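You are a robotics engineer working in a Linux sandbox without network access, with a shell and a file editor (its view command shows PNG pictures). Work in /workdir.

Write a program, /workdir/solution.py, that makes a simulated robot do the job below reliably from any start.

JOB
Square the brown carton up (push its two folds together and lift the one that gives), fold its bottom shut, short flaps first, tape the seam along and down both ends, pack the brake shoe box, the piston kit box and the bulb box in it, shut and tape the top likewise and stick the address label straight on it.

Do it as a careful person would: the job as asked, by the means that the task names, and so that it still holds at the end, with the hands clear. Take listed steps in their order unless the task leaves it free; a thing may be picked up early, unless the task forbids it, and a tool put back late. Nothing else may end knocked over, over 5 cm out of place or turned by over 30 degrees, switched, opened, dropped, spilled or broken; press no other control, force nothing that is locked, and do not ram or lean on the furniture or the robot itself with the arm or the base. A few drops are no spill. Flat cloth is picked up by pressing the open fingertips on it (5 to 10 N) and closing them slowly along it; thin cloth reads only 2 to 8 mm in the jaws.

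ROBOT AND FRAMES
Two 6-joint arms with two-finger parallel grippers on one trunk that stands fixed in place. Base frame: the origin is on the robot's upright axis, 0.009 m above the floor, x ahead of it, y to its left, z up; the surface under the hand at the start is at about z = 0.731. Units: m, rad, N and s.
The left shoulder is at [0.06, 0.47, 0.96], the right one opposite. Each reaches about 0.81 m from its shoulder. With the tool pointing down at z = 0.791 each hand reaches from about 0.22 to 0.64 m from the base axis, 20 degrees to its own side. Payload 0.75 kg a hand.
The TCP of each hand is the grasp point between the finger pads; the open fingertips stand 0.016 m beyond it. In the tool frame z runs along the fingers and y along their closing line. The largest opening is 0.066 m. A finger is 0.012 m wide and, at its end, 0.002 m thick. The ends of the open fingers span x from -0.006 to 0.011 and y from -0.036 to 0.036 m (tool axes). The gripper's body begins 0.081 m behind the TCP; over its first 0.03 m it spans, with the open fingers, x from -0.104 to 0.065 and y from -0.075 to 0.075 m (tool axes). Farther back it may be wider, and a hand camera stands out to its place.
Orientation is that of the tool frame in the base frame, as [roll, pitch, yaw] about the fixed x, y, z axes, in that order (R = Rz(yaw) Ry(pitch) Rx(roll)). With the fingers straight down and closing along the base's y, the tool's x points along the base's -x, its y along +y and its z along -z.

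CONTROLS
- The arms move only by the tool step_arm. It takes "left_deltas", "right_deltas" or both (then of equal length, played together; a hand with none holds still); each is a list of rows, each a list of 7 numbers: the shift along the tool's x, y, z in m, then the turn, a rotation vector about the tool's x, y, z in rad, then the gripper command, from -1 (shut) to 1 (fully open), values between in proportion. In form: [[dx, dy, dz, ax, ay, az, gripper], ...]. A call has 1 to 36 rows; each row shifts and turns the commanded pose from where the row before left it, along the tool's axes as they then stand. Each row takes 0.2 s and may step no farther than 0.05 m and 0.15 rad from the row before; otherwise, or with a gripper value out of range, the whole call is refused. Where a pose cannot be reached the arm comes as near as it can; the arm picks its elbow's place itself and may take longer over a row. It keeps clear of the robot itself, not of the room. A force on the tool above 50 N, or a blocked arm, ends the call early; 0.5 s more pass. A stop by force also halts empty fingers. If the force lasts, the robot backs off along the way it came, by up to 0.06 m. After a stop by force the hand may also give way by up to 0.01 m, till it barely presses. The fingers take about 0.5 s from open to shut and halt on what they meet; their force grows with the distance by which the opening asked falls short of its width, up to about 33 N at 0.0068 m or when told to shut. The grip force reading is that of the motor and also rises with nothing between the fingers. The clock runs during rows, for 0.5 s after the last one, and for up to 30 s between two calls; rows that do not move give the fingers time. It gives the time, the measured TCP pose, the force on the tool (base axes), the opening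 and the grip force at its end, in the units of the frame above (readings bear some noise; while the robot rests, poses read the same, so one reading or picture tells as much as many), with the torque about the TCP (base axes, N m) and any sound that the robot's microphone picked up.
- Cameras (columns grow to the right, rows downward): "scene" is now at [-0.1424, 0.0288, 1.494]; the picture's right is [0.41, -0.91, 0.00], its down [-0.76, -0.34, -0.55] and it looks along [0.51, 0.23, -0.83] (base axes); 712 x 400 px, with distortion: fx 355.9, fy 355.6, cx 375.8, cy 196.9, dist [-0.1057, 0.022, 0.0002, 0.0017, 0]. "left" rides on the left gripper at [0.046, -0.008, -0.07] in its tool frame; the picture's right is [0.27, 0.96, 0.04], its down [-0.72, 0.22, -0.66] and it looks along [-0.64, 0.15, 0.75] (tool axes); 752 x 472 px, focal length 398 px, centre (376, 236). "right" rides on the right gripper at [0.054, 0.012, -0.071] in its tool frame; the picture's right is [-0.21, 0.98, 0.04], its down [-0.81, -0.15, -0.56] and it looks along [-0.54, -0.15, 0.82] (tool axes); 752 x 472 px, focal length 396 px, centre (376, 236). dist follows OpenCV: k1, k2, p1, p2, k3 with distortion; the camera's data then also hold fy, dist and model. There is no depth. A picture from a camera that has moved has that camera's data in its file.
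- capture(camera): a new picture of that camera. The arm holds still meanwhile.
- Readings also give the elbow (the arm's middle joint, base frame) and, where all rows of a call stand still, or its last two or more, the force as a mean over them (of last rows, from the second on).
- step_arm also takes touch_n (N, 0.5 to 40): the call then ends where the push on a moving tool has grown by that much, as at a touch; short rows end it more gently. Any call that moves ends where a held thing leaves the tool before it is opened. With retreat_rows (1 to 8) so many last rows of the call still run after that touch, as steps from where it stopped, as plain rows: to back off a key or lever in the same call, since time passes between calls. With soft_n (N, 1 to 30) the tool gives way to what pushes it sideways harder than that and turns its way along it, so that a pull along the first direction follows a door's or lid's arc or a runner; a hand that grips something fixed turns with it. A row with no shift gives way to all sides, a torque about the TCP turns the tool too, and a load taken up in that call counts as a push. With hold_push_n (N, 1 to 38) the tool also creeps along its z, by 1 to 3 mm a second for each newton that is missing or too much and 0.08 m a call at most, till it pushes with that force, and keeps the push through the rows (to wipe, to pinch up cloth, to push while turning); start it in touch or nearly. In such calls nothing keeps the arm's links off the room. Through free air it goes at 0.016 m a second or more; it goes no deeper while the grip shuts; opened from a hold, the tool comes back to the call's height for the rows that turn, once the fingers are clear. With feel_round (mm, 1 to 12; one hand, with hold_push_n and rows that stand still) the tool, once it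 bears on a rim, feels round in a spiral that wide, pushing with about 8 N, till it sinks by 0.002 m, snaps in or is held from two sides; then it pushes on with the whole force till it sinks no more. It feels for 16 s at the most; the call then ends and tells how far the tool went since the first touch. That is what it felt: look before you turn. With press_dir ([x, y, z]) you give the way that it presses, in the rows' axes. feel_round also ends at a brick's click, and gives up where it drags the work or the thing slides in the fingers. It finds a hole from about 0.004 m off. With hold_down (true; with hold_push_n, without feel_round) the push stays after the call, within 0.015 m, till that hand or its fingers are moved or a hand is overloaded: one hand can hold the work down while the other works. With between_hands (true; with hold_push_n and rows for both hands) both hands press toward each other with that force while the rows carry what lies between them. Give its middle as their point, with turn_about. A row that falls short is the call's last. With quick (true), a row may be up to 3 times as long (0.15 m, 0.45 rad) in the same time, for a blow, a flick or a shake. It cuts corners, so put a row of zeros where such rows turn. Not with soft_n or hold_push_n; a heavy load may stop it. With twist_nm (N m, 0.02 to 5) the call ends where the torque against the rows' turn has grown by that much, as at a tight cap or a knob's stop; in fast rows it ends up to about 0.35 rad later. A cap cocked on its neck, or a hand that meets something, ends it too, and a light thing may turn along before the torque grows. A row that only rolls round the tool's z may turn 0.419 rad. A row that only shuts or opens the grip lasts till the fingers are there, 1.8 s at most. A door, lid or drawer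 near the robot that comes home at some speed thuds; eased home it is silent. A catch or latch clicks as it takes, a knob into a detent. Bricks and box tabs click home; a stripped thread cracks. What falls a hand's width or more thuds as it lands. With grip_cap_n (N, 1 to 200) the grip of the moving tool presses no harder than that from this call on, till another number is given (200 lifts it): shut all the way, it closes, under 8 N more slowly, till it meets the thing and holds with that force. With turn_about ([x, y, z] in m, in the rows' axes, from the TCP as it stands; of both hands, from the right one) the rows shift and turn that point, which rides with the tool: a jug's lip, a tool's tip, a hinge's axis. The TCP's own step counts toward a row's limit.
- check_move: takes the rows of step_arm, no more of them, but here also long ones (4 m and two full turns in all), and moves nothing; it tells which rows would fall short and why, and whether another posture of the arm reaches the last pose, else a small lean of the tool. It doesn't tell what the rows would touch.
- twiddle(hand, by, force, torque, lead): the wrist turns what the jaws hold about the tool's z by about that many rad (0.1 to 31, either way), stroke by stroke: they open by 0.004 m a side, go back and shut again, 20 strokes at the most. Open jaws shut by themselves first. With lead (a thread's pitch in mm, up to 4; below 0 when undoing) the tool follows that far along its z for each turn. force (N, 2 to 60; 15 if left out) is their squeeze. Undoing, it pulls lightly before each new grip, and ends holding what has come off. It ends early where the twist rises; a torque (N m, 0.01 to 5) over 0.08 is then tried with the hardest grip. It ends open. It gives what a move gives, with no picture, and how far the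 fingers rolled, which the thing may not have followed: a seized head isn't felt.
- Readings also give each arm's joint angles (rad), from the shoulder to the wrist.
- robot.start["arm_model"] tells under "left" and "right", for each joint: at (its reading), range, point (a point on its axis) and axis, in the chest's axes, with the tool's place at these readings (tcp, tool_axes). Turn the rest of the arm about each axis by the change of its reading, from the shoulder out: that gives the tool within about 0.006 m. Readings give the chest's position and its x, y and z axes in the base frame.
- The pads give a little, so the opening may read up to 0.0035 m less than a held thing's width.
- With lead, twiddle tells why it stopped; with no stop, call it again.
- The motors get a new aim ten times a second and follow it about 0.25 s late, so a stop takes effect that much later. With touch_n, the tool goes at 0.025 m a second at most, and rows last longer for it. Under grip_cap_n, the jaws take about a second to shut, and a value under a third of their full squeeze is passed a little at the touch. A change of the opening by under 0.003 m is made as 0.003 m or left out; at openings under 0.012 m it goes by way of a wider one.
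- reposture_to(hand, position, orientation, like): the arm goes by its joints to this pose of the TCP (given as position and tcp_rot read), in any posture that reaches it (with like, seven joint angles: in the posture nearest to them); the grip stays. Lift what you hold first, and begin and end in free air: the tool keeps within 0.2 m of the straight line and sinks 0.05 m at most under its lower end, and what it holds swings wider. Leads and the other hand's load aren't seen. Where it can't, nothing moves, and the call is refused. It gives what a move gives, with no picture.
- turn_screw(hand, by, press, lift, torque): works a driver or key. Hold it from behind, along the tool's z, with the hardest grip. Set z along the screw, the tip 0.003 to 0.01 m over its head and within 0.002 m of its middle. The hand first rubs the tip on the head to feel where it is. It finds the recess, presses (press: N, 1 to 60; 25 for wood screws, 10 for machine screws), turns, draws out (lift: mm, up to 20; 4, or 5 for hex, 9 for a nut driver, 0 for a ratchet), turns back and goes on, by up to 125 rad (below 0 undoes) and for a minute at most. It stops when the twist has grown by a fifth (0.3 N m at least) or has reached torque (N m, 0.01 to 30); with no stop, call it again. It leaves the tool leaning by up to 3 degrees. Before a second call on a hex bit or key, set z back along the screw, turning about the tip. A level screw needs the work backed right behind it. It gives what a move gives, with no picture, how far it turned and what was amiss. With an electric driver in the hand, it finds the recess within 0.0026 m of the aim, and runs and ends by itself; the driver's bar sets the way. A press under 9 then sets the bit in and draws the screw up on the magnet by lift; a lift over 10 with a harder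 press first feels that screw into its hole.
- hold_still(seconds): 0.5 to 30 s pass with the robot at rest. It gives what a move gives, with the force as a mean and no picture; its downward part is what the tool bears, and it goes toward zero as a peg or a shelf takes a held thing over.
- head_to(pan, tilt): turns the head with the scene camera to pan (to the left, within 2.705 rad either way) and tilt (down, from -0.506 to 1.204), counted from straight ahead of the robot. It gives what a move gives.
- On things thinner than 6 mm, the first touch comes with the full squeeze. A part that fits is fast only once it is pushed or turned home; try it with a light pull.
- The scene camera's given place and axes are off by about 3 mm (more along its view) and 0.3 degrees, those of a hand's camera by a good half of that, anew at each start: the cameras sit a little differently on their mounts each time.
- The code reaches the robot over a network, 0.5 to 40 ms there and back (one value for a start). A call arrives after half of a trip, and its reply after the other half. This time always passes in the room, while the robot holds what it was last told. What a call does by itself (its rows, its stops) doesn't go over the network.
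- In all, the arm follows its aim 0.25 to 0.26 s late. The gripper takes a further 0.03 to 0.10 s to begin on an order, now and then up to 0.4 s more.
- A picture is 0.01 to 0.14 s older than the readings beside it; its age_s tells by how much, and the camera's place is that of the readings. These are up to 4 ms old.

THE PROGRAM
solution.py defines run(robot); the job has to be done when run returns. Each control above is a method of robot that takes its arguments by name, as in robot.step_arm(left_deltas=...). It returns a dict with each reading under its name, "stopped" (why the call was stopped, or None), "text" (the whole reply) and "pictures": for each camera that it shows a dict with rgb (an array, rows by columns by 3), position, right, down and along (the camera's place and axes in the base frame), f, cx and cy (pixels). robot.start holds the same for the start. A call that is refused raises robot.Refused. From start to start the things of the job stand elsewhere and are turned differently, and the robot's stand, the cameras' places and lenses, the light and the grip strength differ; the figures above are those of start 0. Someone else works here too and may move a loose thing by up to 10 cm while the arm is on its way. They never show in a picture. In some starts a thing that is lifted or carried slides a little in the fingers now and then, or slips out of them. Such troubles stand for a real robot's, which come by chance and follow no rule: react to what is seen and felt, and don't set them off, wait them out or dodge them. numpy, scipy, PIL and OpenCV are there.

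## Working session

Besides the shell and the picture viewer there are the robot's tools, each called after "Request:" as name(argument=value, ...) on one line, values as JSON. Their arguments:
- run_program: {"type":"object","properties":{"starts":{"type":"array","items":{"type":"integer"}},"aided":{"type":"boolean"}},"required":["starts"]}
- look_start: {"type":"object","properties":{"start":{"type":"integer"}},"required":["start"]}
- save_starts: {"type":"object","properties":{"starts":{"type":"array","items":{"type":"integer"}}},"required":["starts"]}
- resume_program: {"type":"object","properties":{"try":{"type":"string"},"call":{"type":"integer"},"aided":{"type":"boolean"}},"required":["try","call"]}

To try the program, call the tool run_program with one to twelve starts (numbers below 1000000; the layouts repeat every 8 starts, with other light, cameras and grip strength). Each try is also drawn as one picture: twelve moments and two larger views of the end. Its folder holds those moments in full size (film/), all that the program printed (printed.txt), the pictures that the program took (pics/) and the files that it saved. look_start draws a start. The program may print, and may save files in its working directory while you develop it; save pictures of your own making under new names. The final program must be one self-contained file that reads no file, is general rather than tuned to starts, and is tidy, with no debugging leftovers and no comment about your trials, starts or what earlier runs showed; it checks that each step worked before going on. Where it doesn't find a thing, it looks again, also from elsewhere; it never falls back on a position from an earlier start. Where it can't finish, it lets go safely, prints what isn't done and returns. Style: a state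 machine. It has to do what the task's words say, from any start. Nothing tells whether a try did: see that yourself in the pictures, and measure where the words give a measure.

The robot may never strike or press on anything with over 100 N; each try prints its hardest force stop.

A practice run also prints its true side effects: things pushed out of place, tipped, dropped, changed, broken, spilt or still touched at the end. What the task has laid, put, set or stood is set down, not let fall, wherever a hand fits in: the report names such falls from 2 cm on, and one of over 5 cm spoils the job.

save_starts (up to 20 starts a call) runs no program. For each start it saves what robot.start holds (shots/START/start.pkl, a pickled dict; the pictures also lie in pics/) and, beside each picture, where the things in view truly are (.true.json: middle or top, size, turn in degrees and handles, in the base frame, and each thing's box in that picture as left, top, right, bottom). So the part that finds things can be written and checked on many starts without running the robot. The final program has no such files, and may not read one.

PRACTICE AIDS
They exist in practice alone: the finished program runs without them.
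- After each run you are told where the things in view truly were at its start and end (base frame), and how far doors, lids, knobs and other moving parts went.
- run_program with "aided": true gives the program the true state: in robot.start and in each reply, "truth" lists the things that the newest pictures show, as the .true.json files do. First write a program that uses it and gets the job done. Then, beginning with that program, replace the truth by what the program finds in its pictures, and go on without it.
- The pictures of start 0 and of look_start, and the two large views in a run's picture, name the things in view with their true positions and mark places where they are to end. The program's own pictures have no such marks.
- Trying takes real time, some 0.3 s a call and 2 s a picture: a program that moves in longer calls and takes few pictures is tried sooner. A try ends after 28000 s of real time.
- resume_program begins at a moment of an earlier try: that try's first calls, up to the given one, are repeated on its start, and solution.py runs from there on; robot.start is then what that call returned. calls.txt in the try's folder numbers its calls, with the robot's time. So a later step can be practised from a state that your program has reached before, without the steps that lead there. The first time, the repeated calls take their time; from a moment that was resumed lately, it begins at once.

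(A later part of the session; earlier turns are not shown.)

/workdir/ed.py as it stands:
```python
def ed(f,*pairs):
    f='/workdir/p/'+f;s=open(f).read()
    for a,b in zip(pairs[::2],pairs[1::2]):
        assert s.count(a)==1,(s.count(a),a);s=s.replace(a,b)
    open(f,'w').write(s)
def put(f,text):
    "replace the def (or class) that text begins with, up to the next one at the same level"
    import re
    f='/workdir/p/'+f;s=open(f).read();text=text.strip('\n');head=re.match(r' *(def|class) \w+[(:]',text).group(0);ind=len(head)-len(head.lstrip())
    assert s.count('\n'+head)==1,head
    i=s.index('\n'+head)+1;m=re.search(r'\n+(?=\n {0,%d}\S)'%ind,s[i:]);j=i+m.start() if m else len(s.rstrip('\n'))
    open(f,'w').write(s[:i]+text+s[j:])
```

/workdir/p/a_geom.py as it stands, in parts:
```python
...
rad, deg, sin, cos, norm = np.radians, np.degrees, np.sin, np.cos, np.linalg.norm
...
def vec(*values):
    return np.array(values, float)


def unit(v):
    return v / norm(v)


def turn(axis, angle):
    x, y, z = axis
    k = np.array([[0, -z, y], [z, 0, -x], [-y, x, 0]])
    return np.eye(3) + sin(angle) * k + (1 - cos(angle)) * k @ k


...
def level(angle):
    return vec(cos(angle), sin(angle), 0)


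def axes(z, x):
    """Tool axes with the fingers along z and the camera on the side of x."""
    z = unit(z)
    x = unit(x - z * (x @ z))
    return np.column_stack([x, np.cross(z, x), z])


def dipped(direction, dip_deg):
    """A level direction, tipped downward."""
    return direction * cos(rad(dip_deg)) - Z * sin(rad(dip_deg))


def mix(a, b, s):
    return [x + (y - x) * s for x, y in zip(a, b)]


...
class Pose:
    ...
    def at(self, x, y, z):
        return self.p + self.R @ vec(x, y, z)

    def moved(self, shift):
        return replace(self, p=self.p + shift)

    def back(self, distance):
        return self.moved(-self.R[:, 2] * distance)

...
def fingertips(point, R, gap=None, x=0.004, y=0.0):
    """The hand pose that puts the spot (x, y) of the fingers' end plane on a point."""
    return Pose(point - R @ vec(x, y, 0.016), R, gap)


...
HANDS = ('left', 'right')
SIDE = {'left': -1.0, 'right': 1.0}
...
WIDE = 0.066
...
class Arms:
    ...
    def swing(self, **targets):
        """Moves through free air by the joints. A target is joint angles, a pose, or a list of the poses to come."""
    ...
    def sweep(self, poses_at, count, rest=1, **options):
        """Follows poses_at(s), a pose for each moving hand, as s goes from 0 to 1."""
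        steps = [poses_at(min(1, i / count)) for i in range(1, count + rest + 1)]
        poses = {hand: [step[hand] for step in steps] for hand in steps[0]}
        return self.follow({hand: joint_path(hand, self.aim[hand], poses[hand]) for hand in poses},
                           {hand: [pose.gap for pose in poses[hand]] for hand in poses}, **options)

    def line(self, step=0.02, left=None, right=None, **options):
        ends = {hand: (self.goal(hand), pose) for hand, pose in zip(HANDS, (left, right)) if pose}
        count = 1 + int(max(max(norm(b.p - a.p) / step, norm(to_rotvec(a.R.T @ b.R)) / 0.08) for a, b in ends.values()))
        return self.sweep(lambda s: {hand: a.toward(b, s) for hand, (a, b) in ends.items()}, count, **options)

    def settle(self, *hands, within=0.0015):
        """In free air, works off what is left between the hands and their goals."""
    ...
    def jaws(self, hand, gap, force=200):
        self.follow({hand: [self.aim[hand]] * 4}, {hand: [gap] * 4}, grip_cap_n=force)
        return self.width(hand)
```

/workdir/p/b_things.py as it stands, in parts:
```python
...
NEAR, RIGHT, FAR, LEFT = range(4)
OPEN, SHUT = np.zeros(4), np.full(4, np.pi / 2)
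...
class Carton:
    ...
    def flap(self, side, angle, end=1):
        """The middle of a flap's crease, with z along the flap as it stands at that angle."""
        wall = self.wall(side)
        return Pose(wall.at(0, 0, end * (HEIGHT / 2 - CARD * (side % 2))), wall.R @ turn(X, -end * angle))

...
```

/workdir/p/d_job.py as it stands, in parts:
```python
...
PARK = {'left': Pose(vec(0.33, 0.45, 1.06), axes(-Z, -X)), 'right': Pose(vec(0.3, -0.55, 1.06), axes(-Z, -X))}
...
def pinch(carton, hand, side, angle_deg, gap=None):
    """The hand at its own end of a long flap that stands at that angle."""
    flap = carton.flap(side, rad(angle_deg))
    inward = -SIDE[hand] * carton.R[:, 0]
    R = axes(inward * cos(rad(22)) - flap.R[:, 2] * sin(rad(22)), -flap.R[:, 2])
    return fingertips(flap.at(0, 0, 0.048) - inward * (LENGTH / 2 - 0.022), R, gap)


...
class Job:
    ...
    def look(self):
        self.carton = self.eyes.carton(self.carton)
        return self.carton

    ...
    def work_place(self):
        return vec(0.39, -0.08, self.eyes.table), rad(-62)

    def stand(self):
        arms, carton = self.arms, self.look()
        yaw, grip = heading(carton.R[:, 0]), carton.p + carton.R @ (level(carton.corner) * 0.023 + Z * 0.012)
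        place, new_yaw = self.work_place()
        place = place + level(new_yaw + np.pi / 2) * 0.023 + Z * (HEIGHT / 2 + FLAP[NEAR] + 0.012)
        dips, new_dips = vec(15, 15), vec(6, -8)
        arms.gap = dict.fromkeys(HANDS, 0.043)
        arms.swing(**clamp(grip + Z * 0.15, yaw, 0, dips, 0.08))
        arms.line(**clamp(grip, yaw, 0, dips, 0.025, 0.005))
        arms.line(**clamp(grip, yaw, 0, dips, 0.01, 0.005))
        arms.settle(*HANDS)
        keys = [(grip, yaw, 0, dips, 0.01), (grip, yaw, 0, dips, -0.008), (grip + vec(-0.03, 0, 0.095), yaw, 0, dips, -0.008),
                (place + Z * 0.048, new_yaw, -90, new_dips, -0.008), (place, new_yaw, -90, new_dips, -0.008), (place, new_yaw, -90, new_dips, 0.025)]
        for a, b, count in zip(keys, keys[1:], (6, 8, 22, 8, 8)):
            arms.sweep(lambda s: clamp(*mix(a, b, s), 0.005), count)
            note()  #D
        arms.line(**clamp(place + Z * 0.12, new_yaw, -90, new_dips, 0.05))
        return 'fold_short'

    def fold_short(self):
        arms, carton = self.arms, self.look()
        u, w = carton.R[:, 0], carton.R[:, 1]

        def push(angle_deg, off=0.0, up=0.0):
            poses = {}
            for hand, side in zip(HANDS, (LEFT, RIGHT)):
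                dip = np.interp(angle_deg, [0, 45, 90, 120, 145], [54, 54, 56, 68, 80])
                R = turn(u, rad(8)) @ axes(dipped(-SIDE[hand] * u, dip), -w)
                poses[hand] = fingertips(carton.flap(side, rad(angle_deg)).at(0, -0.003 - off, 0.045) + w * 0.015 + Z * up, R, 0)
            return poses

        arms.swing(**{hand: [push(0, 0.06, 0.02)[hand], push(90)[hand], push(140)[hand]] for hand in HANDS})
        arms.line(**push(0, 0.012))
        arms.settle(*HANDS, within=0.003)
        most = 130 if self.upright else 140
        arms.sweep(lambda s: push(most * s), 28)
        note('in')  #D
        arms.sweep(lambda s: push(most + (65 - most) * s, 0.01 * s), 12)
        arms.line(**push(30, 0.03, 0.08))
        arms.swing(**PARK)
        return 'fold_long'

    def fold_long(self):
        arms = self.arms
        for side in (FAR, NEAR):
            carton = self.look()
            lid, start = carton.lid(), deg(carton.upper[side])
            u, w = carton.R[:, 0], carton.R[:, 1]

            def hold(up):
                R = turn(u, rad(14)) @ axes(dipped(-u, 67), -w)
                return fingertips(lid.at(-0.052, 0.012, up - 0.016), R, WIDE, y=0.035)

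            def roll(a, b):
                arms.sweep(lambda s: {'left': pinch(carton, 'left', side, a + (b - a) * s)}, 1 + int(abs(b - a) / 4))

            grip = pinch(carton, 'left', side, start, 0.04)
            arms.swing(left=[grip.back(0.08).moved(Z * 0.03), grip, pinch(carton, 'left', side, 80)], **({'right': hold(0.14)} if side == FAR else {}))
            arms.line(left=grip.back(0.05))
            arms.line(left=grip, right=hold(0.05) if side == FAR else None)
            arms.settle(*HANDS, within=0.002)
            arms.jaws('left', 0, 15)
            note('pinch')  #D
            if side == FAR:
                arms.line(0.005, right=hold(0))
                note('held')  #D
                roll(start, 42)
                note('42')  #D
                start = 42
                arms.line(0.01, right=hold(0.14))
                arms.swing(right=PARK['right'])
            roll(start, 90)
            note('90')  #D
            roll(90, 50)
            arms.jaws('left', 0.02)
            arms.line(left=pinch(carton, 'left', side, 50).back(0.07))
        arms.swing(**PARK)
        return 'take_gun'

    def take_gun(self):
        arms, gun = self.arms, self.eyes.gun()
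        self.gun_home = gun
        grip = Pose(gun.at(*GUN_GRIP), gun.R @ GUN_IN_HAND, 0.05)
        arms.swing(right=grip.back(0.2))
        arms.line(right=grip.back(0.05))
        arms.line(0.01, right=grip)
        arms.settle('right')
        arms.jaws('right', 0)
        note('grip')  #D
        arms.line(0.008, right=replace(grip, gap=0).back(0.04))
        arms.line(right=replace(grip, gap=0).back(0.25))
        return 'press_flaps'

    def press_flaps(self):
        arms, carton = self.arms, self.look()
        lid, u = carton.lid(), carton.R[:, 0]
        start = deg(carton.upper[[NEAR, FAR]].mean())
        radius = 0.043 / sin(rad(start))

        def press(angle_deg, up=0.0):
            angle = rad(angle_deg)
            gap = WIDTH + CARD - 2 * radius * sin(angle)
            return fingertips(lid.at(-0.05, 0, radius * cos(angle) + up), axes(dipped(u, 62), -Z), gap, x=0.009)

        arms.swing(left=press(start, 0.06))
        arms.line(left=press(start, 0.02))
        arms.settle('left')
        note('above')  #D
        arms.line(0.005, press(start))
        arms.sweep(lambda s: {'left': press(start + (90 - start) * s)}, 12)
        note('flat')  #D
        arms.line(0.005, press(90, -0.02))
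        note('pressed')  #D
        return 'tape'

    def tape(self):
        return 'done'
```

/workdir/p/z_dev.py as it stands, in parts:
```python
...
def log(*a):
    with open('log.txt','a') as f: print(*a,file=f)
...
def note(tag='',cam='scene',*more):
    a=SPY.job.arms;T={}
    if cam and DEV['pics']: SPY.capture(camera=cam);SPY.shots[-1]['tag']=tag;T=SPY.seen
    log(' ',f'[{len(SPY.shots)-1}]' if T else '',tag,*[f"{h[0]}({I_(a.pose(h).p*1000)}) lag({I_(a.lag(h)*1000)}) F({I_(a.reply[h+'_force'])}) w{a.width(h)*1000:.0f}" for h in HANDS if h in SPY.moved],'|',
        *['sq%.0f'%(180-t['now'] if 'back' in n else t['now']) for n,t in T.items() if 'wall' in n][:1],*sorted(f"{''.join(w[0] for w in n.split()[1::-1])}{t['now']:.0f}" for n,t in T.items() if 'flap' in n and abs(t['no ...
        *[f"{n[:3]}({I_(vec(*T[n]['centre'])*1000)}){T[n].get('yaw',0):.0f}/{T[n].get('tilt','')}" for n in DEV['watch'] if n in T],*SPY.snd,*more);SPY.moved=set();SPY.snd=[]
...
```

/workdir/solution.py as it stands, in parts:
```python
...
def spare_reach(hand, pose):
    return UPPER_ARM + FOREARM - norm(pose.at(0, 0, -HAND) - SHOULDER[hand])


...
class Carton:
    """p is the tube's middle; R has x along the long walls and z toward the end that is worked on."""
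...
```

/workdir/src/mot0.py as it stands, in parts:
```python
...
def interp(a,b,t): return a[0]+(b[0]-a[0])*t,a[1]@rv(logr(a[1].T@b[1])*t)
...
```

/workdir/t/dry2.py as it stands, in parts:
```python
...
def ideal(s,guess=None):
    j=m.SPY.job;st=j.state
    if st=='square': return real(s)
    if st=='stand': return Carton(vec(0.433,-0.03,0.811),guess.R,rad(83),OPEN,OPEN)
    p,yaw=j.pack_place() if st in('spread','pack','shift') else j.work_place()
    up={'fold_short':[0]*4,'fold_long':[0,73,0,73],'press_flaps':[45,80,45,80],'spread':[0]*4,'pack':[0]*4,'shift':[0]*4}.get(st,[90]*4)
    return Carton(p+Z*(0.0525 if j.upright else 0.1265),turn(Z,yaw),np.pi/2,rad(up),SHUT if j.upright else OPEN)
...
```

Request:
run_program(starts=[3], aided=true)

```text
start 3: the program ran to its end; ended at 179 s after 98 calls; force stops 0; side effects: pa gun is still touched; picture: runs/048_start3/film.png
truly, at the start (base frame, m): brown carton middle [0.428, 0.043, 0.735], turned -87.0 degrees; brake shoe box middle [0.302, 0.265, 0.755], turned -77.0 degrees; brown carton inside top [0.383, 0.041, 0.811], turned -87.0 degrees; piston kit box middle [0.388, 0.317, 0.757], turned -77.0 degrees; bulb box middle [0.465, 0.276, 0.753], turned -92.0 degrees; address label middle [0.573, 0.283, 0.808], turned -82.0 degrees; label feeder middle [0.598, 0.287, 0.77], turned -82.0 degrees; brown carton left bottom flap middle [0.341, 0.074, 0.741], turned to 0.0 degrees (shut 90.0, open 0.0); brown carton front bottom flap middle [0.339, 0.038, 0.735], turned to 0.0 degrees (shut 90.0, open 0.0); brown carton back bottom flap middle [0.348, -0.111, 0.744], turned to 0.0 degrees (shut 90.0, open 0.0); brown carton left wall middle [0.426, 0.078, 0.741], turned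 to 2.0 degrees (shut 90.0, open 0.0); brown carton back wall middle [0.436, -0.106, 0.744], turned to 178.0 degrees (shut 90.0, open 0.0); brown carton left top flap middle [0.511, 0.083, 0.741], turned to 0.0 degrees (shut 90.0, open 0.0); brown carton front top flap middle [0.517, 0.048, 0.735], turned to 0.0 degrees (shut 90.0, open 0.0); brown carton back top flap middle [0.525, -0.101, 0.744], turned to 0.0 degrees (shut 90.0, open 0.0)
truly, at the end (base frame, m): brown carton middle [0.452, 0.054, 0.888], turned -75.0 degrees; brake shoe box middle [0.302, 0.265, 0.755], turned -77.0 degrees; piston kit box middle [0.388, 0.317, 0.757], turned -77.0 degrees; bulb box middle [0.465, 0.276, 0.753], turned -92.0 degrees; address label middle [0.573, 0.283, 0.808], turned -82.0 degrees; red tape gun middle [0.511, -0.363, 1.004], turned -7.0 degrees; brown carton right top flap middle [0.401, -0.081, 0.812], turned to 0.0 degrees (shut 90.0, open 0.0); brown carton right wall middle [0.483, -0.059, 0.811], turned to 86.1 degrees (shut 90.0, open 0.0); folded pink t-shirt middle [0.388, -0.679, 0.762], turned -89.0 degrees; brown carton left wall middle [0.424, 0.157, 0.811], turned to 86.1 degrees (shut 90.0, open 0.0); brown carton left top flap middle [0.342, 0.135, 0.811], turned to -0.0 degrees (shut 90.0, open 0.0); folded pink t-shirt middle [0.384, -0.688, 0.742], turned -92.0 degrees; brown carton front top flap middle [0.367, 0.031, 0.887], turned to 1.4 degrees (shut 90.0, open 0.0); label feeder middle [0.598, 0.287, 0.77], turned -82.0 degrees
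truly, parts that move: brown carton left bottom flap turns from 90 (shut) to 0 (open) degrees: 0 at the start, 0 to 67.3 on the way, 34.4 at the end; brown carton front bottom flap turns from 90 (shut) to 0 (open) degrees: 0 at the start, -10 to 3.2 on the way, 2.5 at the end; brown carton back bottom flap turns from 90 (shut) to 0 (open) degrees: 0 at the start, -12.8 to 3.7 on the way, 0.4 at the end; brown carton left wall turns from 90 (shut) to 0 (open) degrees: 2 at the start, 2 to 135 on the way, 86.1 at the end; brown carton back wall turns from 90 (shut) to 0 (open) degrees: 178 at the start, 45 to 178 on the way, 93.9 at the end; brown carton left top flap turns from 90 (shut) to 0 (open) degrees: 0 at the start, 0 to 0 on the way, -0 at the end; brown carton front top flap turns from 90 (shut) to 0 (open) degrees: 0 at the start, -9.3 to 9.4 on the way, 1.4 at the end; brown carton back top flap turns from 90 (shut) to 0 (open) degrees: 0 at the start, -0.3 to 12.7 on the way, 1.1 at the end
EXCEPTION
```

```bash
cd /workdir; cat $(ls -d runs/* | tail -1)/log.txt
```

```text
== 0 prepare call 0 t=0
== 1 square call 1 t=1
  [0] look | sq2 bro(428,43,735)-87/0
  [1] up l(425,172,751) lag(-3,-4,-3) F(-9,13,11) w53 r(452,-207,783) lag(-13,30,9) F(5,-23,-3) w53 | sq12 bro(431,56,735)-86/0
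  [2] 96 l(430,99,771) lag(-4,-3,-2) F(3,0,4) w53 r(441,-143,902) lag(-4,4,-6) F(-9,-7,5) w53 | sq92 bro(432,-30,735)-87/0
  [3] 145 l(414,314,946) lag(0,2,-3) F(0,0,-6) w53 r(443,-34,861) lag(-11,2,-24) F(-12,-19,19) w54 | sq135 bro(438,-22,735)-87/0
== 2 stand call 25 t=47
  [4] look r(448,-332,987) lag(-1,4,6) F(11,1,-1) w53 | sq81 bro(438,-22,735)-87/0
  [5]  l(422,91,839) lag(-2,-7,1) F(-12,19,8) w44 r(439,-168,849) lag(-6,8,-4) F(-8,-16,6) w43 | sq81 bro(441,-23,735)-87/0
  [6]  l(393,90,928) lag(-2,-6,6) F(7,4,-6) w43 r(408,-168,940) lag(-5,9,-1) F(10,-6,-7) w43 | sq93 bro(409,-46,823)-87/2
  [7]  l(356,44,917) lag(0,-4,3) F(-2,7,3) w43 r(480,-187,923) lag(-8,11,-4) F(-6,-9,3) w43 | sq86 bro(314,-113,907)-64/93
  [8]  l(355,41,874) lag(0,-1,-3) F(-9,14,10) w42 r(482,-188,878) lag(-11,12,-6) F(-7,-11,6) w43 | sq84 tb5 bro(316,-113,859)-63/90
  [9]  l(341,69,869) lag(0,0,2) F(5,-5,-7) w43 r(488,-205,875) lag(0,0,-4) F(-10,0,5) w43 | sq82 tb2 bro(311,-107,859)-63/90
== 3 fold_short call 43 t=76
  [10] look l(330,92,991) lag(1,1,0) F(6,-6,-6) w43 r(497,-230,990) lag(0,2,2) F(5,1,-5) w43 | sq82 tb2 bro(311,-107,859)-63/90
  [11] in l(375,-5,941) lag(-18,4,-52) F(0,13,22) w0 r(453,-139,936) lag(-12,-9,-47) F(0,-2,40) w0 | sq84 bb-13 bf-10 bl67 br71 tb13 tf-9 bro(328,-106,858)-62/90
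== 4 fold_long call 52 t=98
  [12] look l(329,447,1066) lag(1,3,-6) F(9,-2,3) w0 r(299,-554,1058) lag(1,4,2) F(8,-2,3) w0 | sq86 br37 bro(316,-119,859)-63/90
  [13] pinch l(421,38,965) lag(2,1,1) F(-1,2,3) w3 r(394,-69,947) lag(0,0,0) F(-7,-6,0) w66 | sq85 bb-6 bl37 br37 bro(312,-118,873)-62/95
  [14] held r(392,-64,905) lag(2,-5,-8) F(-2,4,10) w65 | sq94 bb-7 bf-4 bl30 br64 tb11 bro(332,-143,866)-59/93
  [15] 42 l(388,20,969) lag(-11,-5,-17) F(4,7,11) w16 | sq89 bb4 bl30 br64 tf5 bro(327,-148,859)-53/89
  STOP 66 stopped in row 7 (left hand): the arm was blocked; the commanded pose is now the measured one
  [16] 90 l(368,6,973) lag(0,0,0) F(-2,2,0) w23 r(299,-555,1059) lag(1,5,1) F(-1,0,-1) w66 | sq89 bb4 bl31 br64 tf9 bro(319,-163,858)-50/87
  STOP 68 stopped in row 5 (left hand): the arm was blocked; the commanded pose is now the measured one
  [17] look l(328,60,975) lag(-4,1,-12) F(3,-7,-3) w23 | sq90 bb3 bl32 br38 bro(336,-122,859)-33/87
  [18] pinch l(252,-67,966) lag(-2,-1,1) F(1,-1,2) w3 r(300,-550,1060) lag(0,0,0) F(6,-2,1) w66 | sq86 bl32 br37 bro(341,-120,859)-31/87
  STOP 80 stopped in row 17 (left hand): the arm was blocked; the commanded pose is now the measured one
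  [19] 90 l(273,-32,968) lag(0,0,0) F(-1,2,0) w24 | sq90 bf3 bl32 br37 tb12 bro(352,-103,867)-33/94
  STOP 82 stopped in row 4 (left hand): the arm was blocked; the commanded pose is now the measured one
  STOP 84 stopped in row 5 (left hand): the held thing left the tool; the commanded pose is now the measured one
== 5 take_gun call 85 t=156
  [20] look l(327,456,1055) lag(3,-6,5) F(0,-1,-6) w19 r(300,-550,1060) lag(0,0,0) F(-2,0,0) w66 | sq86 bl34 bro(452,54,888)-75/180
  [21] grip r(455,-360,757) lag(0,1,1) F(10,2,0) w22 | sq86 bro(452,54,888)-75/180
== 6 press_flaps call 97 t=179
  [22] look r(455,-370,1000) lag(0,11,8) F(1,0,-10) w22 | sq86 bl34 bro(452,54,888)-75/180
 run
    try: job.run()
         ~~~~~~~^^
  File "solution.py", line 359, in run
    self.state = getattr(self, self.state)()
                 ~~~~~~~~~~~~~~~~~~~~~~~~~^^
  File "solution.py", line 517, in press_flaps
    arms.swing(left=press(start, 0.06))
    ~~~~~~~~~~^^^^^^^^^^^^^^^^^^^^^^^^^
  File "solution.py", line 229, in swing
    target = best_posture(hand, target)
  File "solution.py", line 152, in best_posture
    return max(postures(hand, poses[0]), key=merit)
               ~~~~~~~~^^^^^^^^^^^^^^^^
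  File "solution.py", line 124, in postures
    raise Trouble(f'the {hand} hand cannot reach {pose.p.round(3)}')
<run_path>.Trouble: the left hand cannot reach [0.515 0.117 2.426]
```

```bash
cd /workdir
python3 - <<'E'
from ed import *
put('d_job.py','''
    def fold_short(self):
        arms, found = self.arms, self.look()
        square = replace(found, corner=np.pi / 2)
        u, w = found.R[:, 0], found.R[:, 1]

        def push(angle_deg, twist_deg, off=0.0, up=0.0):
            poses = {}
            for hand, side in zip(HANDS, (LEFT, RIGHT)):
                dip = np.interp(angle_deg, [0, 95, 120, 145], [52, 56, 68, 80])
                R = axes(dipped(-SIDE[hand] * u, dip), -Z) @ turn(Z, SIDE[hand] * rad(twist_deg))
                spot = square.flap(side, rad(angle_deg)).at(0, -0.004 - off, 0.042) + Z * up
                gap = np.interp(twist_deg, [0, 3], [WIDE, 0])
                poses[hand] = fingertips(spot, turn(u, rad(twist_deg / 9)) @ R, gap)
            return poses

        clear = 0.012 + 0.035 * abs(cos(found.corner))
        arms.swing(**{hand: [push(0, 0, 0.06, 0.02)[hand], push(90, 0)[hand], push(140, 90)[hand]] for hand in HANDS})
        arms.line(**push(0, 0, clear))
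        arms.settle(*HANDS, within=0.003)
        most = 130 if self.upright else 142
        keys = [(0, 0, clear), (0, 0, 0), (45, 0, 0), (90, 0, 0), (92, 3, 0), (98, 90, 0), (most, 90, 0), (65, 90, 0.01)]
        for a, b, count in zip(keys, keys[1:], (3, 9, 9, 4, 14, 10, 12)):
            arms.sweep(lambda s: push(*mix(a, b, s)), count)
            note(b[0])  #D
        arms.line(**push(30, 90, 0.03, 0.08))
        arms.swing(**PARK)
        if min(self.look().upper[[LEFT, RIGHT]]) < rad(55): return 'done'  #D
        return 'fold_long'
''')
ed('d_job.py','vec(6, -8)','vec(-8, -8)')
E
./mk2 -r 048 -i 3 -stop tape; python3 t/dry2.py -v | grep -E "limit|dry|fold_short"
```

```text
resume 048_start3 call 43 fold_short
fold_short 44 l 56,-1,112,9,31,-9 r 13,27,71,37,92,-110
fold_short 45 l 57,11,104,8,29,-7 r 19,26,78,38,85,-109
fold_short 46 l 57,13,101,7,30,-7 r 20,25,78,39,84,-108
fold_short 48 l 57,19,92,6,34,-5 r 25,27,80,37,80,-105
fold_short 50 l 58,25,88,5,34,-5 r 27,28,82,36,75,-105
fold_short 52 l 58,25,88,5,34,-1 r 27,27,82,36,75,-102
fold_short 54 l 61,26,88,-14,35,99 r 27,22,91,38,63,-23
fold_short 56 l 62,37,69,-10,65,95 r 35,24,90,12,56,-2
fold_short 58 l 61,19,92,-13,35,98 r 25,20,87,40,69,-23
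fold_short 60 l 60,5,90,-9,47,93 r 19,17,73,38,87,-17
fold_short 61 l 4,-18,108,1,91,6 r -20,-22,110,0,92,-21
dry ok 61
```

Request:
resume_program(try="048_start3", call=43, aided=true)

```text
start 3: the program ran to its end; ended at 107 s after 22 calls; force stops 0; side effects: none; picture: runs/049_start3/film.png
truly, at the start (base frame, m): brown carton middle [0.428, 0.043, 0.735], turned -87.0 degrees; brake shoe box middle [0.302, 0.265, 0.755], turned -77.0 degrees; brown carton inside top [0.383, 0.041, 0.811], turned -87.0 degrees; piston kit box middle [0.388, 0.317, 0.757], turned -77.0 degrees; bulb box middle [0.465, 0.276, 0.753], turned -92.0 degrees; address label middle [0.573, 0.283, 0.808], turned -82.0 degrees; label feeder middle [0.598, 0.287, 0.77], turned -82.0 degrees; brown carton left bottom flap middle [0.341, 0.074, 0.741], turned to 0.0 degrees (shut 90.0, open 0.0); brown carton front bottom flap middle [0.339, 0.038, 0.735], turned to 0.0 degrees (shut 90.0, open 0.0); brown carton back bottom flap middle [0.348, -0.111, 0.744], turned to 0.0 degrees (shut 90.0, open 0.0); brown carton left wall middle [0.426, 0.078, 0.741], turned to 2.0 degrees (shut 90.0, open 0.0); brown carton back wall middle [0.436, -0.106, 0.744], turned to 178.0 degrees (shut 90.0, open 0.0); brown carton left top flap middle [0.511, 0.083, 0.741], turned to 0.0 degrees (shut 90.0, open 0.0); brown carton front top flap middle [0.517, 0.048, 0.735], turned to 0.0 degrees (shut 90.0, open 0.0); brown carton back top flap middle [0.525, -0.101, 0.744], turned to 0.0 degrees (shut 90.0, open 0.0)
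truly, at the end (base frame, m): brown carton middle [0.405, -0.161, 0.859], turned 2.0 degrees; brake shoe box middle [0.302, 0.265, 0.755], turned -77.0 degrees; piston kit box middle [0.388, 0.317, 0.757], turned -77.0 degrees; bulb box middle [0.465, 0.276, 0.753], turned -92.0 degrees; address label middle [0.573, 0.283, 0.808], turned -82.0 degrees; folded pink t-shirt middle [0.388, -0.679, 0.762], turned -89.0 degrees; folded pink t-shirt middle [0.384, -0.688, 0.742], turned -92.0 degrees; brown carton front bottom flap middle [0.405, -0.162, 0.948], turned to -1.6 degrees (shut 90.0, open 0.0); label feeder middle [0.598, 0.287, 0.77], turned -82.0 degrees; red tape gun middle [0.512, -0.348, 0.762], turned -6.0 degrees
truly, parts that move: brown carton left bottom flap turns from 90 (shut) to 0 (open) degrees: 0 at the start, 0 to 15 on the way, 5.2 at the end; brown carton front bottom flap turns from 90 (shut) to 0 (open) degrees: 0 at the start, -6.2 to 0.6 on the way, -1.6 at the end; brown carton back bottom flap turns from 90 (shut) to 0 (open) degrees: 0 at the start, -5.6 to 0.1 on the way, -1 at the end; brown carton left wall turns from 90 (shut) to 0 (open) degrees: 2 at the start, 2 to 135 on the way, 63.7 at the end; brown carton back wall turns from 90 (shut) to 0 (open) degrees: 178 at the start, 45 to 178 on the way, 116.3 at the end; brown carton left top flap turns from 90 (shut) to 0 (open) degrees: 0 at the start, 0 to 0 on the way, 0 at the end; brown carton front top flap turns from 90 (shut) to 0 (open) degrees: 0 at the start, -5.3 to 0.3 on the way, -1.3 at the end; brown carton back top flap turns from 90 (shut) to 0 (open) degrees: 0 at the start, 0 to 4.7 on the way, 1.3 at the end
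```

```bash
cd /workdir; cat > L <<'E'
#!/bin/bash
cat $(ls -d /workdir/runs/${1}* | tail -1)/log.txt
E
chmod +x L; ./L
```

```text
== 0 fold_short call 43 t=76
  [0] look | sq82 tb2 bro(311,-107,859)-63/90
  [1] 0 l(327,27,965) lag(1,0,-2) F(-6,10,-2) w66 r(441,-192,959) lag(-1,1,4) F(14,3,0) w66 | sq82 bl3 br2 bro(315,-116,859)-55/90
  [2] 45 l(334,0,958) lag(8,0,-5) F(-12,17,5) w65 r(438,-176,953) lag(-13,13,1) F(11,-8,7) w66 | sq58 bb-6 bf-6 bl15 br14 bro(311,-119,859)-36/90
  [3] 90 l(347,-17,929) lag(2,2,-4) F(-5,9,0) w66 r(418,-149,927) lag(0,-1,-2) F(2,-1,4) w66 | sq43 bb-2 bf-3 bl6 br5 bro(369,-123,863)-1/92
  [4] 92 l(349,-17,929) lag(0,2,-5) F(-4,7,1) w0 r(418,-148,925) lag(0,-1,-1) F(-3,-2,0) w0 | sq48 bf-3 bl6 br5 bro(364,-140,862)2/91
  [5] 98 l(351,-12,924) lag(-1,1,-6) F(-4,9,1) w0 r(421,-148,917) lag(0,-3,1) F(10,4,-2) w0 | sq48 bf-3 bl6 br5 bro(367,-138,860)1/90
  [6] 142 l(347,-6,904) lag(-1,1,-13) F(-9,18,5) w0 r(429,-154,906) lag(-5,-4,-15) F(-7,-12,17) w0 | sq46 bf-2 bl6 br4 tb4 tf-5 bro(366,-130,859)2/90
  [7] 65 l(345,-2,950) lag(0,0,0) F(6,-11,0) w0 r(424,-160,947) lag(2,-1,2) F(0,2,-5) w0 | sq59 bf-2 bl5 br4 bro(394,-150,864)2/92
  [8] look l(328,446,1066) lag(2,4,-6) F(8,0,3) w0 r(299,-554,1059) lag(1,4,1) F(7,-4,3) w0 | bf-2 bro(405,-161,859)2/90
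== 1 done call 65 t=107
```

```bash
cd /workdir
python3 - <<'E'
from ed import *
put('d_job.py','''
    def fold_short(self):
        arms, found = self.arms, self.look()
        skew = found.corner - np.pi / 2

        def push(angle_deg, squared, off=0.0, up=0.0):
            carton = replace(found, R=turn(Z, skew * squared) @ found.R, corner=found.corner - skew * min(squared, 1))
            u, w = carton.R[:, 0], carton.R[:, 1]
            poses = {}
            for hand, side in zip(HANDS, (LEFT, RIGHT)):
                dip = np.interp(angle_deg, [0, 90, 120, 145], [45, 52, 68, 80])
                R = turn(u, rad(8)) @ axes(dipped(-SIDE[hand] * u, dip), -w)
                poses[hand] = fingertips(carton.flap(side, rad(angle_deg)).at(0, -0.003 - off, 0.045) + w * 0.012 + Z * up, R, 0)
            return poses

        arms.swing(**{hand: [push(0, 0, 0.06, 0.02)[hand], push(90, 1)[hand], push(140, 1)[hand]] for hand in HANDS})
        arms.line(**push(0, 0, 0.012))
        arms.settle(*HANDS, within=0.003)
        most = 130 if self.upright else 142
        keys = [(0, 0, 0.012), (0, 0, 0), (35, 0, 0), (55, 0.9, 0), (70, 1.5, 0), (100, 1.8, 0), (most, 1.8, 0), (65, 1.8, 0.01)]
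        for a, b, count in zip(keys, keys[1:], (3, 7, 6, 6, 8, 10, 12)):
            arms.sweep(lambda s: push(*mix(a, b, s)), count)
            note(b[0])  #D
        arms.line(**push(30, 1.8, 0.03, 0.08))
        arms.swing(**PARK)
        if min(self.look().upper[[LEFT, RIGHT]]) < rad(55): return 'done'  #D
        return 'fold_long'
''')
E
./mk2 -r 048 -i 3 -stop tape; python3 t/dry2.py | grep -E "limit|dry|fold_short"
```

```text
resume 048_start3 call 43 fold_short
dry ok 61
```

Request:
resume_program(try="048_start3", call=43, aided=true)

```text
start 3: the program ran to its end; ended at 190 s after 69 calls; force stops 0; side effects: pa gun is still touched; picture: runs/050_start3/film.png
truly, at the start (base frame, m): brown carton middle [0.428, 0.043, 0.735], turned -87.0 degrees; brake shoe box middle [0.302, 0.265, 0.755], turned -77.0 degrees; brown carton inside top [0.383, 0.041, 0.811], turned -87.0 degrees; piston kit box middle [0.388, 0.317, 0.757], turned -77.0 degrees; bulb box middle [0.465, 0.276, 0.753], turned -92.0 degrees; address label middle [0.573, 0.283, 0.808], turned -82.0 degrees; label feeder middle [0.598, 0.287, 0.77], turned -82.0 degrees; brown carton left bottom flap middle [0.341, 0.074, 0.741], turned to 0.0 degrees (shut 90.0, open 0.0); brown carton front bottom flap middle [0.339, 0.038, 0.735], turned to 0.0 degrees (shut 90.0, open 0.0); brown carton back bottom flap middle [0.348, -0.111, 0.744], turned to 0.0 degrees (shut 90.0, open 0.0); brown carton left wall middle [0.426, 0.078, 0.741], turned to 2.0 degrees (shut 90.0, open 0.0); brown carton back wall middle [0.436, -0.106, 0.744], turned to 178.0 degrees (shut 90.0, open 0.0); brown carton left top flap middle [0.511, 0.083, 0.741], turned to 0.0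 degrees (shut 90.0, open 0.0); brown carton front top flap middle [0.517, 0.048, 0.735], turned to 0.0 degrees (shut 90.0, open 0.0); brown carton back top flap middle [0.525, -0.101, 0.744], turned to 0.0 degrees (shut 90.0, open 0.0)
truly, at the end (base frame, m): brown carton middle [0.31, -0.104, 0.859], turned -62.0 degrees; brake shoe box middle [0.302, 0.265, 0.755], turned -77.0 degrees; brown carton inside top [0.378, -0.069, 0.904], turned -62.0 degrees; piston kit box middle [0.388, 0.317, 0.757], turned -77.0 degrees; bulb box middle [0.465, 0.276, 0.753], turned -92.0 degrees; address label middle [0.573, 0.283, 0.808], turned -82.0 degrees; red tape gun middle [0.508, -0.357, 1.006], turned -6.0 degrees; brown carton right wall middle [0.431, -0.169, 0.859], turned to 88.8 degrees (shut 90.0, open 0.0); brown carton right bottom flap middle [0.414, -0.135, 0.908], turned to 86.6 degrees (shut 90.0, open 0.0); brown carton front bottom flap middle [0.331, -0.093, 0.94], turned to 38.3 degrees (shut 90.0, open 0.0); brown carton right top flap middle [0.431, -0.169, 0.774], turned to 0.0 degrees (shut 90.0, open 0.0); brown carton back bottom flap middle [0.429, -0.045, 0.942], turned to 33.1 degrees (shut 90.0, open 0.0); brown carton back wall middle [0.448, -0.035, 0.859], turned to 91.2 degrees (shut 90.0, open 0.0); brown carton front top flap middle [0.311, -0.104, 0.771], turned to 1.0 degrees (shut 90.0, open 0.0); brown carton left bottom flap middle [0.344, -0.005, 0.908], turned to 87.1 degrees (shut 90.0, open 0.0); folded pink t-shirt middle [0.388, -0.679, 0.762], turned -89.0 degrees
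truly, parts that move: brown carton left bottom flap turns from 90 (shut) to 0 (open) degrees: 0 at the start, 0 to 133.9 on the way, 87.1 at the end; brown carton front bottom flap turns from 90 (shut) to 0 (open) degrees: 0 at the start, -2.1 to 74.6 on the way, 38.3 at the end; brown carton back bottom flap turns from 90 (shut) to 0 (open) degrees: 0 at the start, -1.5 to 73.4 on the way, 33.1 at the end; brown carton left wall turns from 90 (shut) to 0 (open) degrees: 2 at the start, 2 to 89.7 on the way, 88.8 at the end; brown carton back wall turns from 90 (shut) to 0 (open) degrees: 178 at the start, 90.3 to 178 on the way, 91.2 at the end; brown carton left top flap turns from 90 (shut) to 0 (open) degrees: 0 at the start, 0 to 0 on the way, 0 at the end; brown carton front top flap turns from 90 (shut) to 0 (open) degrees: 0 at the start, -6 to 2.5 on the way, 1 at the end; brown carton back top flap turns from 90 (shut) to 0 (open) degrees: 0 at the start, 0 to 2.5 on the way, 0.3 at the end
EXCEPTION
```

```bash
cd /workdir; ./L
```

```text
== 0 fold_short call 43 t=76
  [0] look | sq82 bro(311,-107,859)-63/90
  [1] 0 l(341,38,962) lag(-1,-1,0) F(-4,8,-1) w0 r(453,-189,964) lag(0,1,-1) F(-4,-3,-1) w0 | sq82 tb2 bro(311,-107,859)-63/90
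  [2] 35 l(350,15,958) lag(-1,-4,-1) F(-8,17,1) w0 r(451,-174,954) lag(-7,11,2) F(8,-6,4) w0 | sq81 bf-2 bl29 br23 tb2 bro(312,-108,859)-62/90
  [3] 55 l(363,5,947) lag(4,0,-1) F(-11,13,1) w0 r(435,-169,946) lag(-8,10,0) F(14,-3,1) w0 | sq86 bl53 br44 tb2 bro(310,-107,859)-67/90
  [4] 70 l(372,-3,939) lag(5,3,-3) F(-11,11,2) w0 r(426,-165,940) lag(-8,8,-3) F(13,-2,1) w0 | sq87 bl69 br58 tb2 bro(308,-105,859)-70/90
  [5] 100 l(377,-10,922) lag(5,5,-7) F(-8,8,2) w0 r(420,-157,923) lag(-6,3,-8) F(4,-3,0) w0 | sq88 bl92 br89 tb2 bro(307,-105,859)-70/90
  [6] 142 l(375,-1,893) lag(4,5,-5) F(-8,8,0) w0 r(417,-156,898) lag(-2,-6,-10) F(-6,-4,3) w0 | sq88 bl134 br128 tb2 bro(307,-105,859)-70/90
  [7] 65 l(379,4,948) lag(1,2,1) F(7,-10,-2) w0 r(416,-163,950) lag(0,-1,-1) F(6,5,-3) w0 | sq87 bl70 br67 tb2 bro(306,-104,859)-70/90
  [8] look l(327,446,1064) lag(3,4,-4) F(7,-1,3) w0 r(298,-552,1057) lag(2,2,3) F(8,-2,2) w0 | sq87 br67 bro(306,-104,859)-70/90
== 1 fold_long call 64 t=103
  [9] look | sq87 br67 bro(306,-104,859)-70/90
  [10] pinch l(419,37,967) lag(1,1,0) F(1,0,2) w3 r(390,-64,947) lag(-1,1,0) F(-6,-7,-2) w66 | sq87 bl70 br67 tf2 bro(304,-105,859)-70/90
  [11] held r(387,-57,903) lag(3,-6,-5) F(0,3,6) w66 | sq89 bl99 br92 tb2 bro(306,-111,859)-69/90
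  [12] 42 l(386,25,956) lag(-4,-1,-4) F(3,0,5) w4 | sq89 bb35 bl100 br92 bro(305,-111,859)-69/90
  [13] 90 l(366,18,931) lag(-2,0,-21) F(-10,18,22) w5 r(299,-553,1058) lag(1,3,2) F(8,-2,2) w66 | sq90 bb73 bl89 br89 tf-6 bro(309,-112,859)-69/87
  [14] look l(337,77,965) lag(-1,0,-1) F(6,-7,-3) w20 | sq89 bb38 bl85 br87 bro(318,-107,859)-60/90
  [15] pinch l(267,-20,969) lag(-1,0,-1) F(2,-7,0) w3 r(301,-551,1060) lag(-1,1,0) F(3,-2,-3) w66 | sq89 bb37 bl84 br87 bro(317,-108,859)-60/90
  [16] 90 l(321,9,929) lag(-4,1,-19) F(-9,14,17) w5 | sq89 bb33 bf75 bl89 br88 bro(320,-108,866)-59/92
== 2 take_gun call 97 t=167
  [17] look l(327,450,1065) lag(3,0,-5) F(1,0,-5) w20 r(301,-551,1060) lag(-1,1,0) F(2,-2,-2) w66 | bro(310,-104,859)-62/90
  [18] grip r(457,-360,760) lag(-2,1,-2) F(-3,0,0) w22 | sq89 bb33 bf38 bl87 br87 bro(310,-104,859)-62/90
== 3 press_flaps call 110 t=190
  [19] look r(455,-365,1004) lag(1,6,4) F(1,0,-8) w22 | sq89 bb33 bf38 bl87 br87 bro(310,-104,859)-62/90
({hand: [self.aim[hand] + (end - self.aim[hand]) * s for s in shares] for hand, end in ends.items()})
    ~~~~~~~~~~~^^^^^^^^^^^^^^^^^^^^^^^^^^^^^^^^^^^^^^^^^^^^^^^^^^^^^^^^^^^^^^^^^^^^^^^^^^^^^^^^^^^^^^^^^^^^^^^^^^^^^
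  File "solution.py", line 214, in follow
    self.reply = self.robot.step_arm(**deltas, **options)
                 ~~~~~~~~~~~~~~~~~~~^^^^^^^^^^^^^^^^^^^^^
  File "solution.py", line 546, in f
    r=getattr(s.r,name)(**k);s.n+=1
           ~~~~~~~~~~~~^^
Refused: 1.0606060606060606 is not a number from -1 to 1
```

```bash
cd /workdir
python3 - <<'E'
from ed import *
put('d_job.py','''
    def fold_long(self):
        arms, carton = self.arms, self.look()
        lid, start = carton.lid(), deg(carton.upper[FAR])
        u, w = carton.R[:, 0], carton.R[:, 1]

        def hold(up):
            return fingertips(lid.at(-0.052, 0.012, up - 0.016), turn(u, rad(14)) @ axes(dipped(-u, 67), -w), WIDE, y=0.035)

        def roll(a, b):
            arms.sweep(lambda s: {'left': pinch(carton, 'left', FAR, a + (b - a) * s)}, 1 + int(abs(b - a) / 4))

        grip = pinch(carton, 'left', FAR, start, 0.04)
        arms.swing(left=[grip.back(0.08).moved(Z * 0.03), grip, pinch(carton, 'left', FAR, 80)], right=hold(0.14))
        arms.line(left=grip.back(0.05))
        arms.line(left=grip, right=hold(0.06))
        arms.settle(*HANDS, within=0.002)
        arms.jaws('left', 0, 15)
        arms.line(0.005, right=hold(0))
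        note('held')  #D
        roll(start, 44)
        note('44')  #D
        arms.line(0.01, right=hold(0.14))
        arms.swing(right=PARK['right'])
        roll(44, 76)
        roll(76, 38)
        arms.jaws('left', 0.03)
        arms.line(left=pinch(carton, 'left', FAR, 38).back(0.07))
        arms.swing(left=PARK['left'])
        return 'press_flaps'
''')
put('d_job.py','''
    def press_flaps(self):
        arms, carton = self.arms, self.look()
        u, w = carton.R[:, 0], carton.R[:, 1]
        near, far = deg(carton.upper[[NEAR, FAR]])

        def left(angle_deg, off=0.0, gap=0.0, lean_deg=12):
            spot = carton.flap(FAR, rad(angle_deg)).at(0.01, -0.002 - off, 0.047)
            R = turn(u, rad(-lean_deg)) @ axes(dipped(u, 66), -Z)
            return fingertips(spot, R, gap, x=0.009, y=gap / 2 + 0.001)

        def right(angle_deg, off=0.0):
            spot = carton.flap(NEAR, rad(angle_deg)).at(-0.005, -0.003 - off, 0.047)
            return fingertips(spot, axes(dipped(unit(w - u), 45), -u), 0)

        arms.swing(left=left(far, 0.012).moved(Z * 0.07), right=[right(near, 0.05).moved(Z * 0.06), right(90)])
        arms.line(left=left(far, 0.012), right=right(near, 0.012))
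        arms.settle(*HANDS, within=0.003)
        arms.line(0.005, left(far), right(near))
        note('touch')  #D
        arms.sweep(lambda s: {'left': left(far + (90 - far) * s), 'right': right(near + (90 - near) * s)}, 18)
        note('flat')  #D
        arms.line(0.005, left(90, -0.008), right(90, -0.005))
        arms.sweep(lambda s: {'left': left(90, -0.008, 0.05 * s)}, 8)
        note('open')  #D
        arms.sweep(lambda s: {'left': left(90, -0.008 - 0.015 * s, 0.05, 12 * (1 - s))}, 6)
        note('pressed')  #D
        arms.line(0.01, right=right(90).back(0.08))
        arms.swing(right=PARK['right'])
        return 'take_gun'
''')
ed('d_job.py',"back(0.25))\n        return 'press_flaps'","back(0.25))\n        return 'tape'",
"        place = place + level(new_yaw","        new_yaw += np.clip(np.pi / 2 - carton.corner, 0, rad(10))\n        place = place + level(new_yaw","rad(-62)","rad(-60)")
s=open('t/dry2.py').read().replace("[45,80,45,80]","[0,86,38,86]").replace("'fold_short':[0]*4","'fold_short':[0,70,0,70]");open('t/dry2.py','w').write(s)
E
./mk2 -r 048 -i 2 -stop tape; python3 t/dry2.py -v| grep -E "limit|dry|press|stand 3"
```

```text
resume 048_start3 call 25 stand
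stand 31 l 31,21,117,-72,-55,43 r 19,22,115,91,71,-139
stand 33 l 66,30,125,25,-65,83 r 13,58,63,82,106,-34
stand 35 l 66,39,123,23,-72,86 r 13,64,61,81,105,-38
stand 37 l 67,35,131,25,-77,87 r 10,67,55,80,108,-35
stand 39 l 68,8,138,29,-59,78 r 8,54,53,83,112,-22
  File "/workdir/solution.py", line 518, in press_flaps
```

```bash
cd /workdir; tail -3 /tmp/dry/log.txt; python3 - <<'E'
import sys,types
m=types.ModuleType('sol');sys.modules['sol']=m;exec(open('solution.py').read(),m.__dict__);from sol import *
for c in((0.39,-0.08),(0.39,-0.11),(0.36,-0.1)):
  C=Carton(vec(*c,0.859),turn(Z,rad(-60)),np.pi/2,OPEN,OPEN);u=C.R[:,0]
  for dip in(66,58,50):
    R=turn(u,rad(-12))@axes(dipped(u,dip),-Z)
    print(c,dip,[round(spare_reach('left',fingertips(C.flap(FAR,rad(38)).at(a,-0.014,0.047)+Z*z,R)),3) for a in(0.01,0.05) for z in(0,0.04)])
E
```

```text
    raise Trouble(f'the {hand} hand cannot reach {pose.p.round(3)}')
sol.Trouble: the left hand cannot reach [ 0.439 -0.042  1.043]

(0.39, -0.08) 66 [np.float64(0.016), np.float64(0.002), np.float64(0.053), np.float64(0.038)]
(0.39, -0.08) 58 [np.float64(0.046), np.float64(0.032), np.float64(0.083), np.float64(0.068)]
(0.39, -0.08) 50 [np.float64(0.075), np.float64(0.061), np.float64(0.112), np.float64(0.098)]
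(0.39, -0.11) 66 [np.float64(-0.005), np.float64(-0.019), np.float64(0.032), np.float64(0.017)]
(0.39, -0.11) 58 [np.float64(0.024), np.float64(0.011), np.float64(0.062), np.float64(0.047)]
(0.39, -0.11) 50 [np.float64(0.053), np.float64(0.04), np.float64(0.091), np.float64(0.077)]
(0.36, -0.1) 66 [np.float64(0.02), np.float64(0.006), np.float64(0.057), np.float64(0.042)]
(0.36, -0.1) 58 [np.float64(0.05), np.float64(0.036), np.float64(0.087), np.float64(0.072)]
(0.36, -0.1) 50 [np.float64(0.078), np.float64(0.065), np.float64(0.116), np.float64(0.102)]
```

```bash
cd /workdir; python3 - <<'E'
from ed import *
ed('d_job.py',"at(0.01, -0.002 - off","at(0.05, -0.002 - off","at(-0.005, -0.003","at(-0.04, -0.003","dipped(u, 66)","dipped(u, 62)","unit(w - u)","unit(2 * w - u)",
"left=left(far, 0.012).moved(Z * 0.07)","left=left(far, 0.012).back(0.08)","vec(-8, -8)","vec(-8, -13)")
E
./mk2 -r 048 -i 2 -stop tape; python3 t/dry2.py -v| grep -E "limit|dry|press"
```

```text
resume 048_start3 call 25 stand
press_flaps 73 l 44,24,64,21,68,-14 r 62,-15,124,-11,29,121
press_flaps 74 l 47,33,63,21,60,-14 r 58,-4,125,-8,16,116
press_flaps 75 l 48,31,66,20,59,-13 r 57,-2,123,-4,17,112
press_flaps 77 l 50,33,72,21,52,-13 r 53,10,117,13,10,92
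press_flaps 79 l 50,34,72,22,51,-14 r 53,11,118,15,10,90
press_flaps 80 l 53,31,73,20,50,-10
press_flaps 82 l 58,33,75,3,45,0
press_flaps 84 r 53,-7,124,7,20,98
press_flaps 85 r -19,-21,109,-1,93,-21
dry ok 94
```

```bash
cd /workdir; python3 - <<'E'
from ed import *
ed('d_job.py',"dipped(unit(2 * w - u), 45)","dipped(unit(2 * w - u), 50 + angle_deg / 15)")
E
./mk2 -r 048 -i 2 -stop tape
```

```text
resume 048_start3 call 25 stand
```

Request:
resume_program(try="048_start3", call=25, aided=true)

```text
start 3: the program ran to its end; ended at 190 s after 82 calls; force stops 0; side effects: pa carton back bottom is still touched; pa carton front bottom is still touched; pa gun is still touched; picture: runs/051_start3/film.png
truly, at the start (base frame, m): brown carton middle [0.428, 0.043, 0.735], turned -87.0 degrees; brake shoe box middle [0.302, 0.265, 0.755], turned -77.0 degrees; brown carton inside top [0.383, 0.041, 0.811], turned -87.0 degrees; piston kit box middle [0.388, 0.317, 0.757], turned -77.0 degrees; bulb box middle [0.465, 0.276, 0.753], turned -92.0 degrees; address label middle [0.573, 0.283, 0.808], turned -82.0 degrees; label feeder middle [0.598, 0.287, 0.77], turned -82.0 degrees; brown carton left bottom flap middle [0.341, 0.074, 0.741], turned to 0.0 degrees (shut 90.0, open 0.0); brown carton front bottom flap middle [0.339, 0.038, 0.735], turned to 0.0 degrees (shut 90.0, open 0.0); brown carton back bottom flap middle [0.348, -0.111, 0.744], turned to 0.0 degrees (shut 90.0, open 0.0); brown carton left wall middle [0.426, 0.078, 0.741], turned to 2.0 degrees (shut 90.0, open 0.0); brown carton back wall middle [0.436, -0.106, 0.744], turned to 178.0 degrees (shut 90.0, open 0.0); brown carton left top flap middle [0.511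, 0.083, 0.741], turned to 0.0 degrees (shut 90.0, open 0.0); brown carton front top flap middle [0.517, 0.048, 0.735], turned to 0.0 degrees (shut 90.0, open 0.0); brown carton back top flap middle [0.525, -0.101, 0.744], turned to 0.0 degrees (shut 90.0, open 0.0)
truly, at the end (base frame, m): brown carton middle [0.333, -0.146, 0.859], turned -48.0 degrees; brake shoe box middle [0.302, 0.265, 0.755], turned -77.0 degrees; brown carton inside top [0.389, -0.095, 0.904], turned -48.0 degrees; piston kit box middle [0.388, 0.317, 0.757], turned -77.0 degrees; bulb box middle [0.465, 0.276, 0.753], turned -92.0 degrees; address label middle [0.573, 0.283, 0.808], turned -82.0 degrees; brown carton left bottom flap middle [0.34, -0.039, 0.906], turned to 90.0 degrees (shut 90.0, open 0.0); brown carton back bottom flap middle [0.418, -0.068, 0.91], turned to 90.1 degrees (shut 90.0, open 0.0); brown carton front bottom flap middle [0.361, -0.121, 0.91], turned to 90.3 degrees (shut 90.0, open 0.0); red tape gun middle [0.506, -0.357, 1.004], turned -7.0 degrees; brown carton left wall middle [0.315, -0.011, 0.859], turned to 90.3 degrees (shut 90.0, open 0.0); brown carton right bottom flap middle [0.438, -0.149, 0.906], turned to 90.0 degrees (shut 90.0, open 0.0); brown carton right wall middle [0.464, -0.177, 0.859], turned to 90.3 degrees (shut 90.0, open 0.0); brown carton left top flap middle [0.315, -0.011, 0.774], turned to 0.0 degrees (shut 90.0, open 0.0); brown carton front top flap middle [0.336, -0.143, 0.77], turned to 6.5 degrees (shut 90.0, open 0.0); brown carton right top flap middle [0.464, -0.177, 0.774], turned to 0.0 degrees (shut 90.0, open 0.0)
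truly, parts that move: brown carton left bottom flap turns from 90 (shut) to 0 (open) degrees: 0 at the start, 0 to 138.9 on the way, 90 at the end; brown carton front bottom flap turns from 90 (shut) to 0 (open) degrees: 0 at the start, 0 to 90.3 on the way, 90.3 at the end; brown carton back bottom flap turns from 90 (shut) to 0 (open) degrees: 0 at the start, 0 to 90.1 on the way, 90.1 at the end; brown carton left wall turns from 90 (shut) to 0 (open) degrees: 2 at the start, 2 to 135 on the way, 90.3 at the end; brown carton back wall turns from 90 (shut) to 0 (open) degrees: 178 at the start, 45 to 178 on the way, 89.7 at the end; brown carton left top flap turns from 90 (shut) to 0 (open) degrees: 0 at the start, 0 to 0 on the way, 0 at the end; brown carton front top flap turns from 90 (shut) to 0 (open) degrees: 0 at the start, 0 to 6.5 on the way, 6.5 at the end; brown carton back top flap turns from 90 (shut) to 0 (open) degrees: 0 at the start, -0.1 to 5.9 on the way, 0.7 at the end
```

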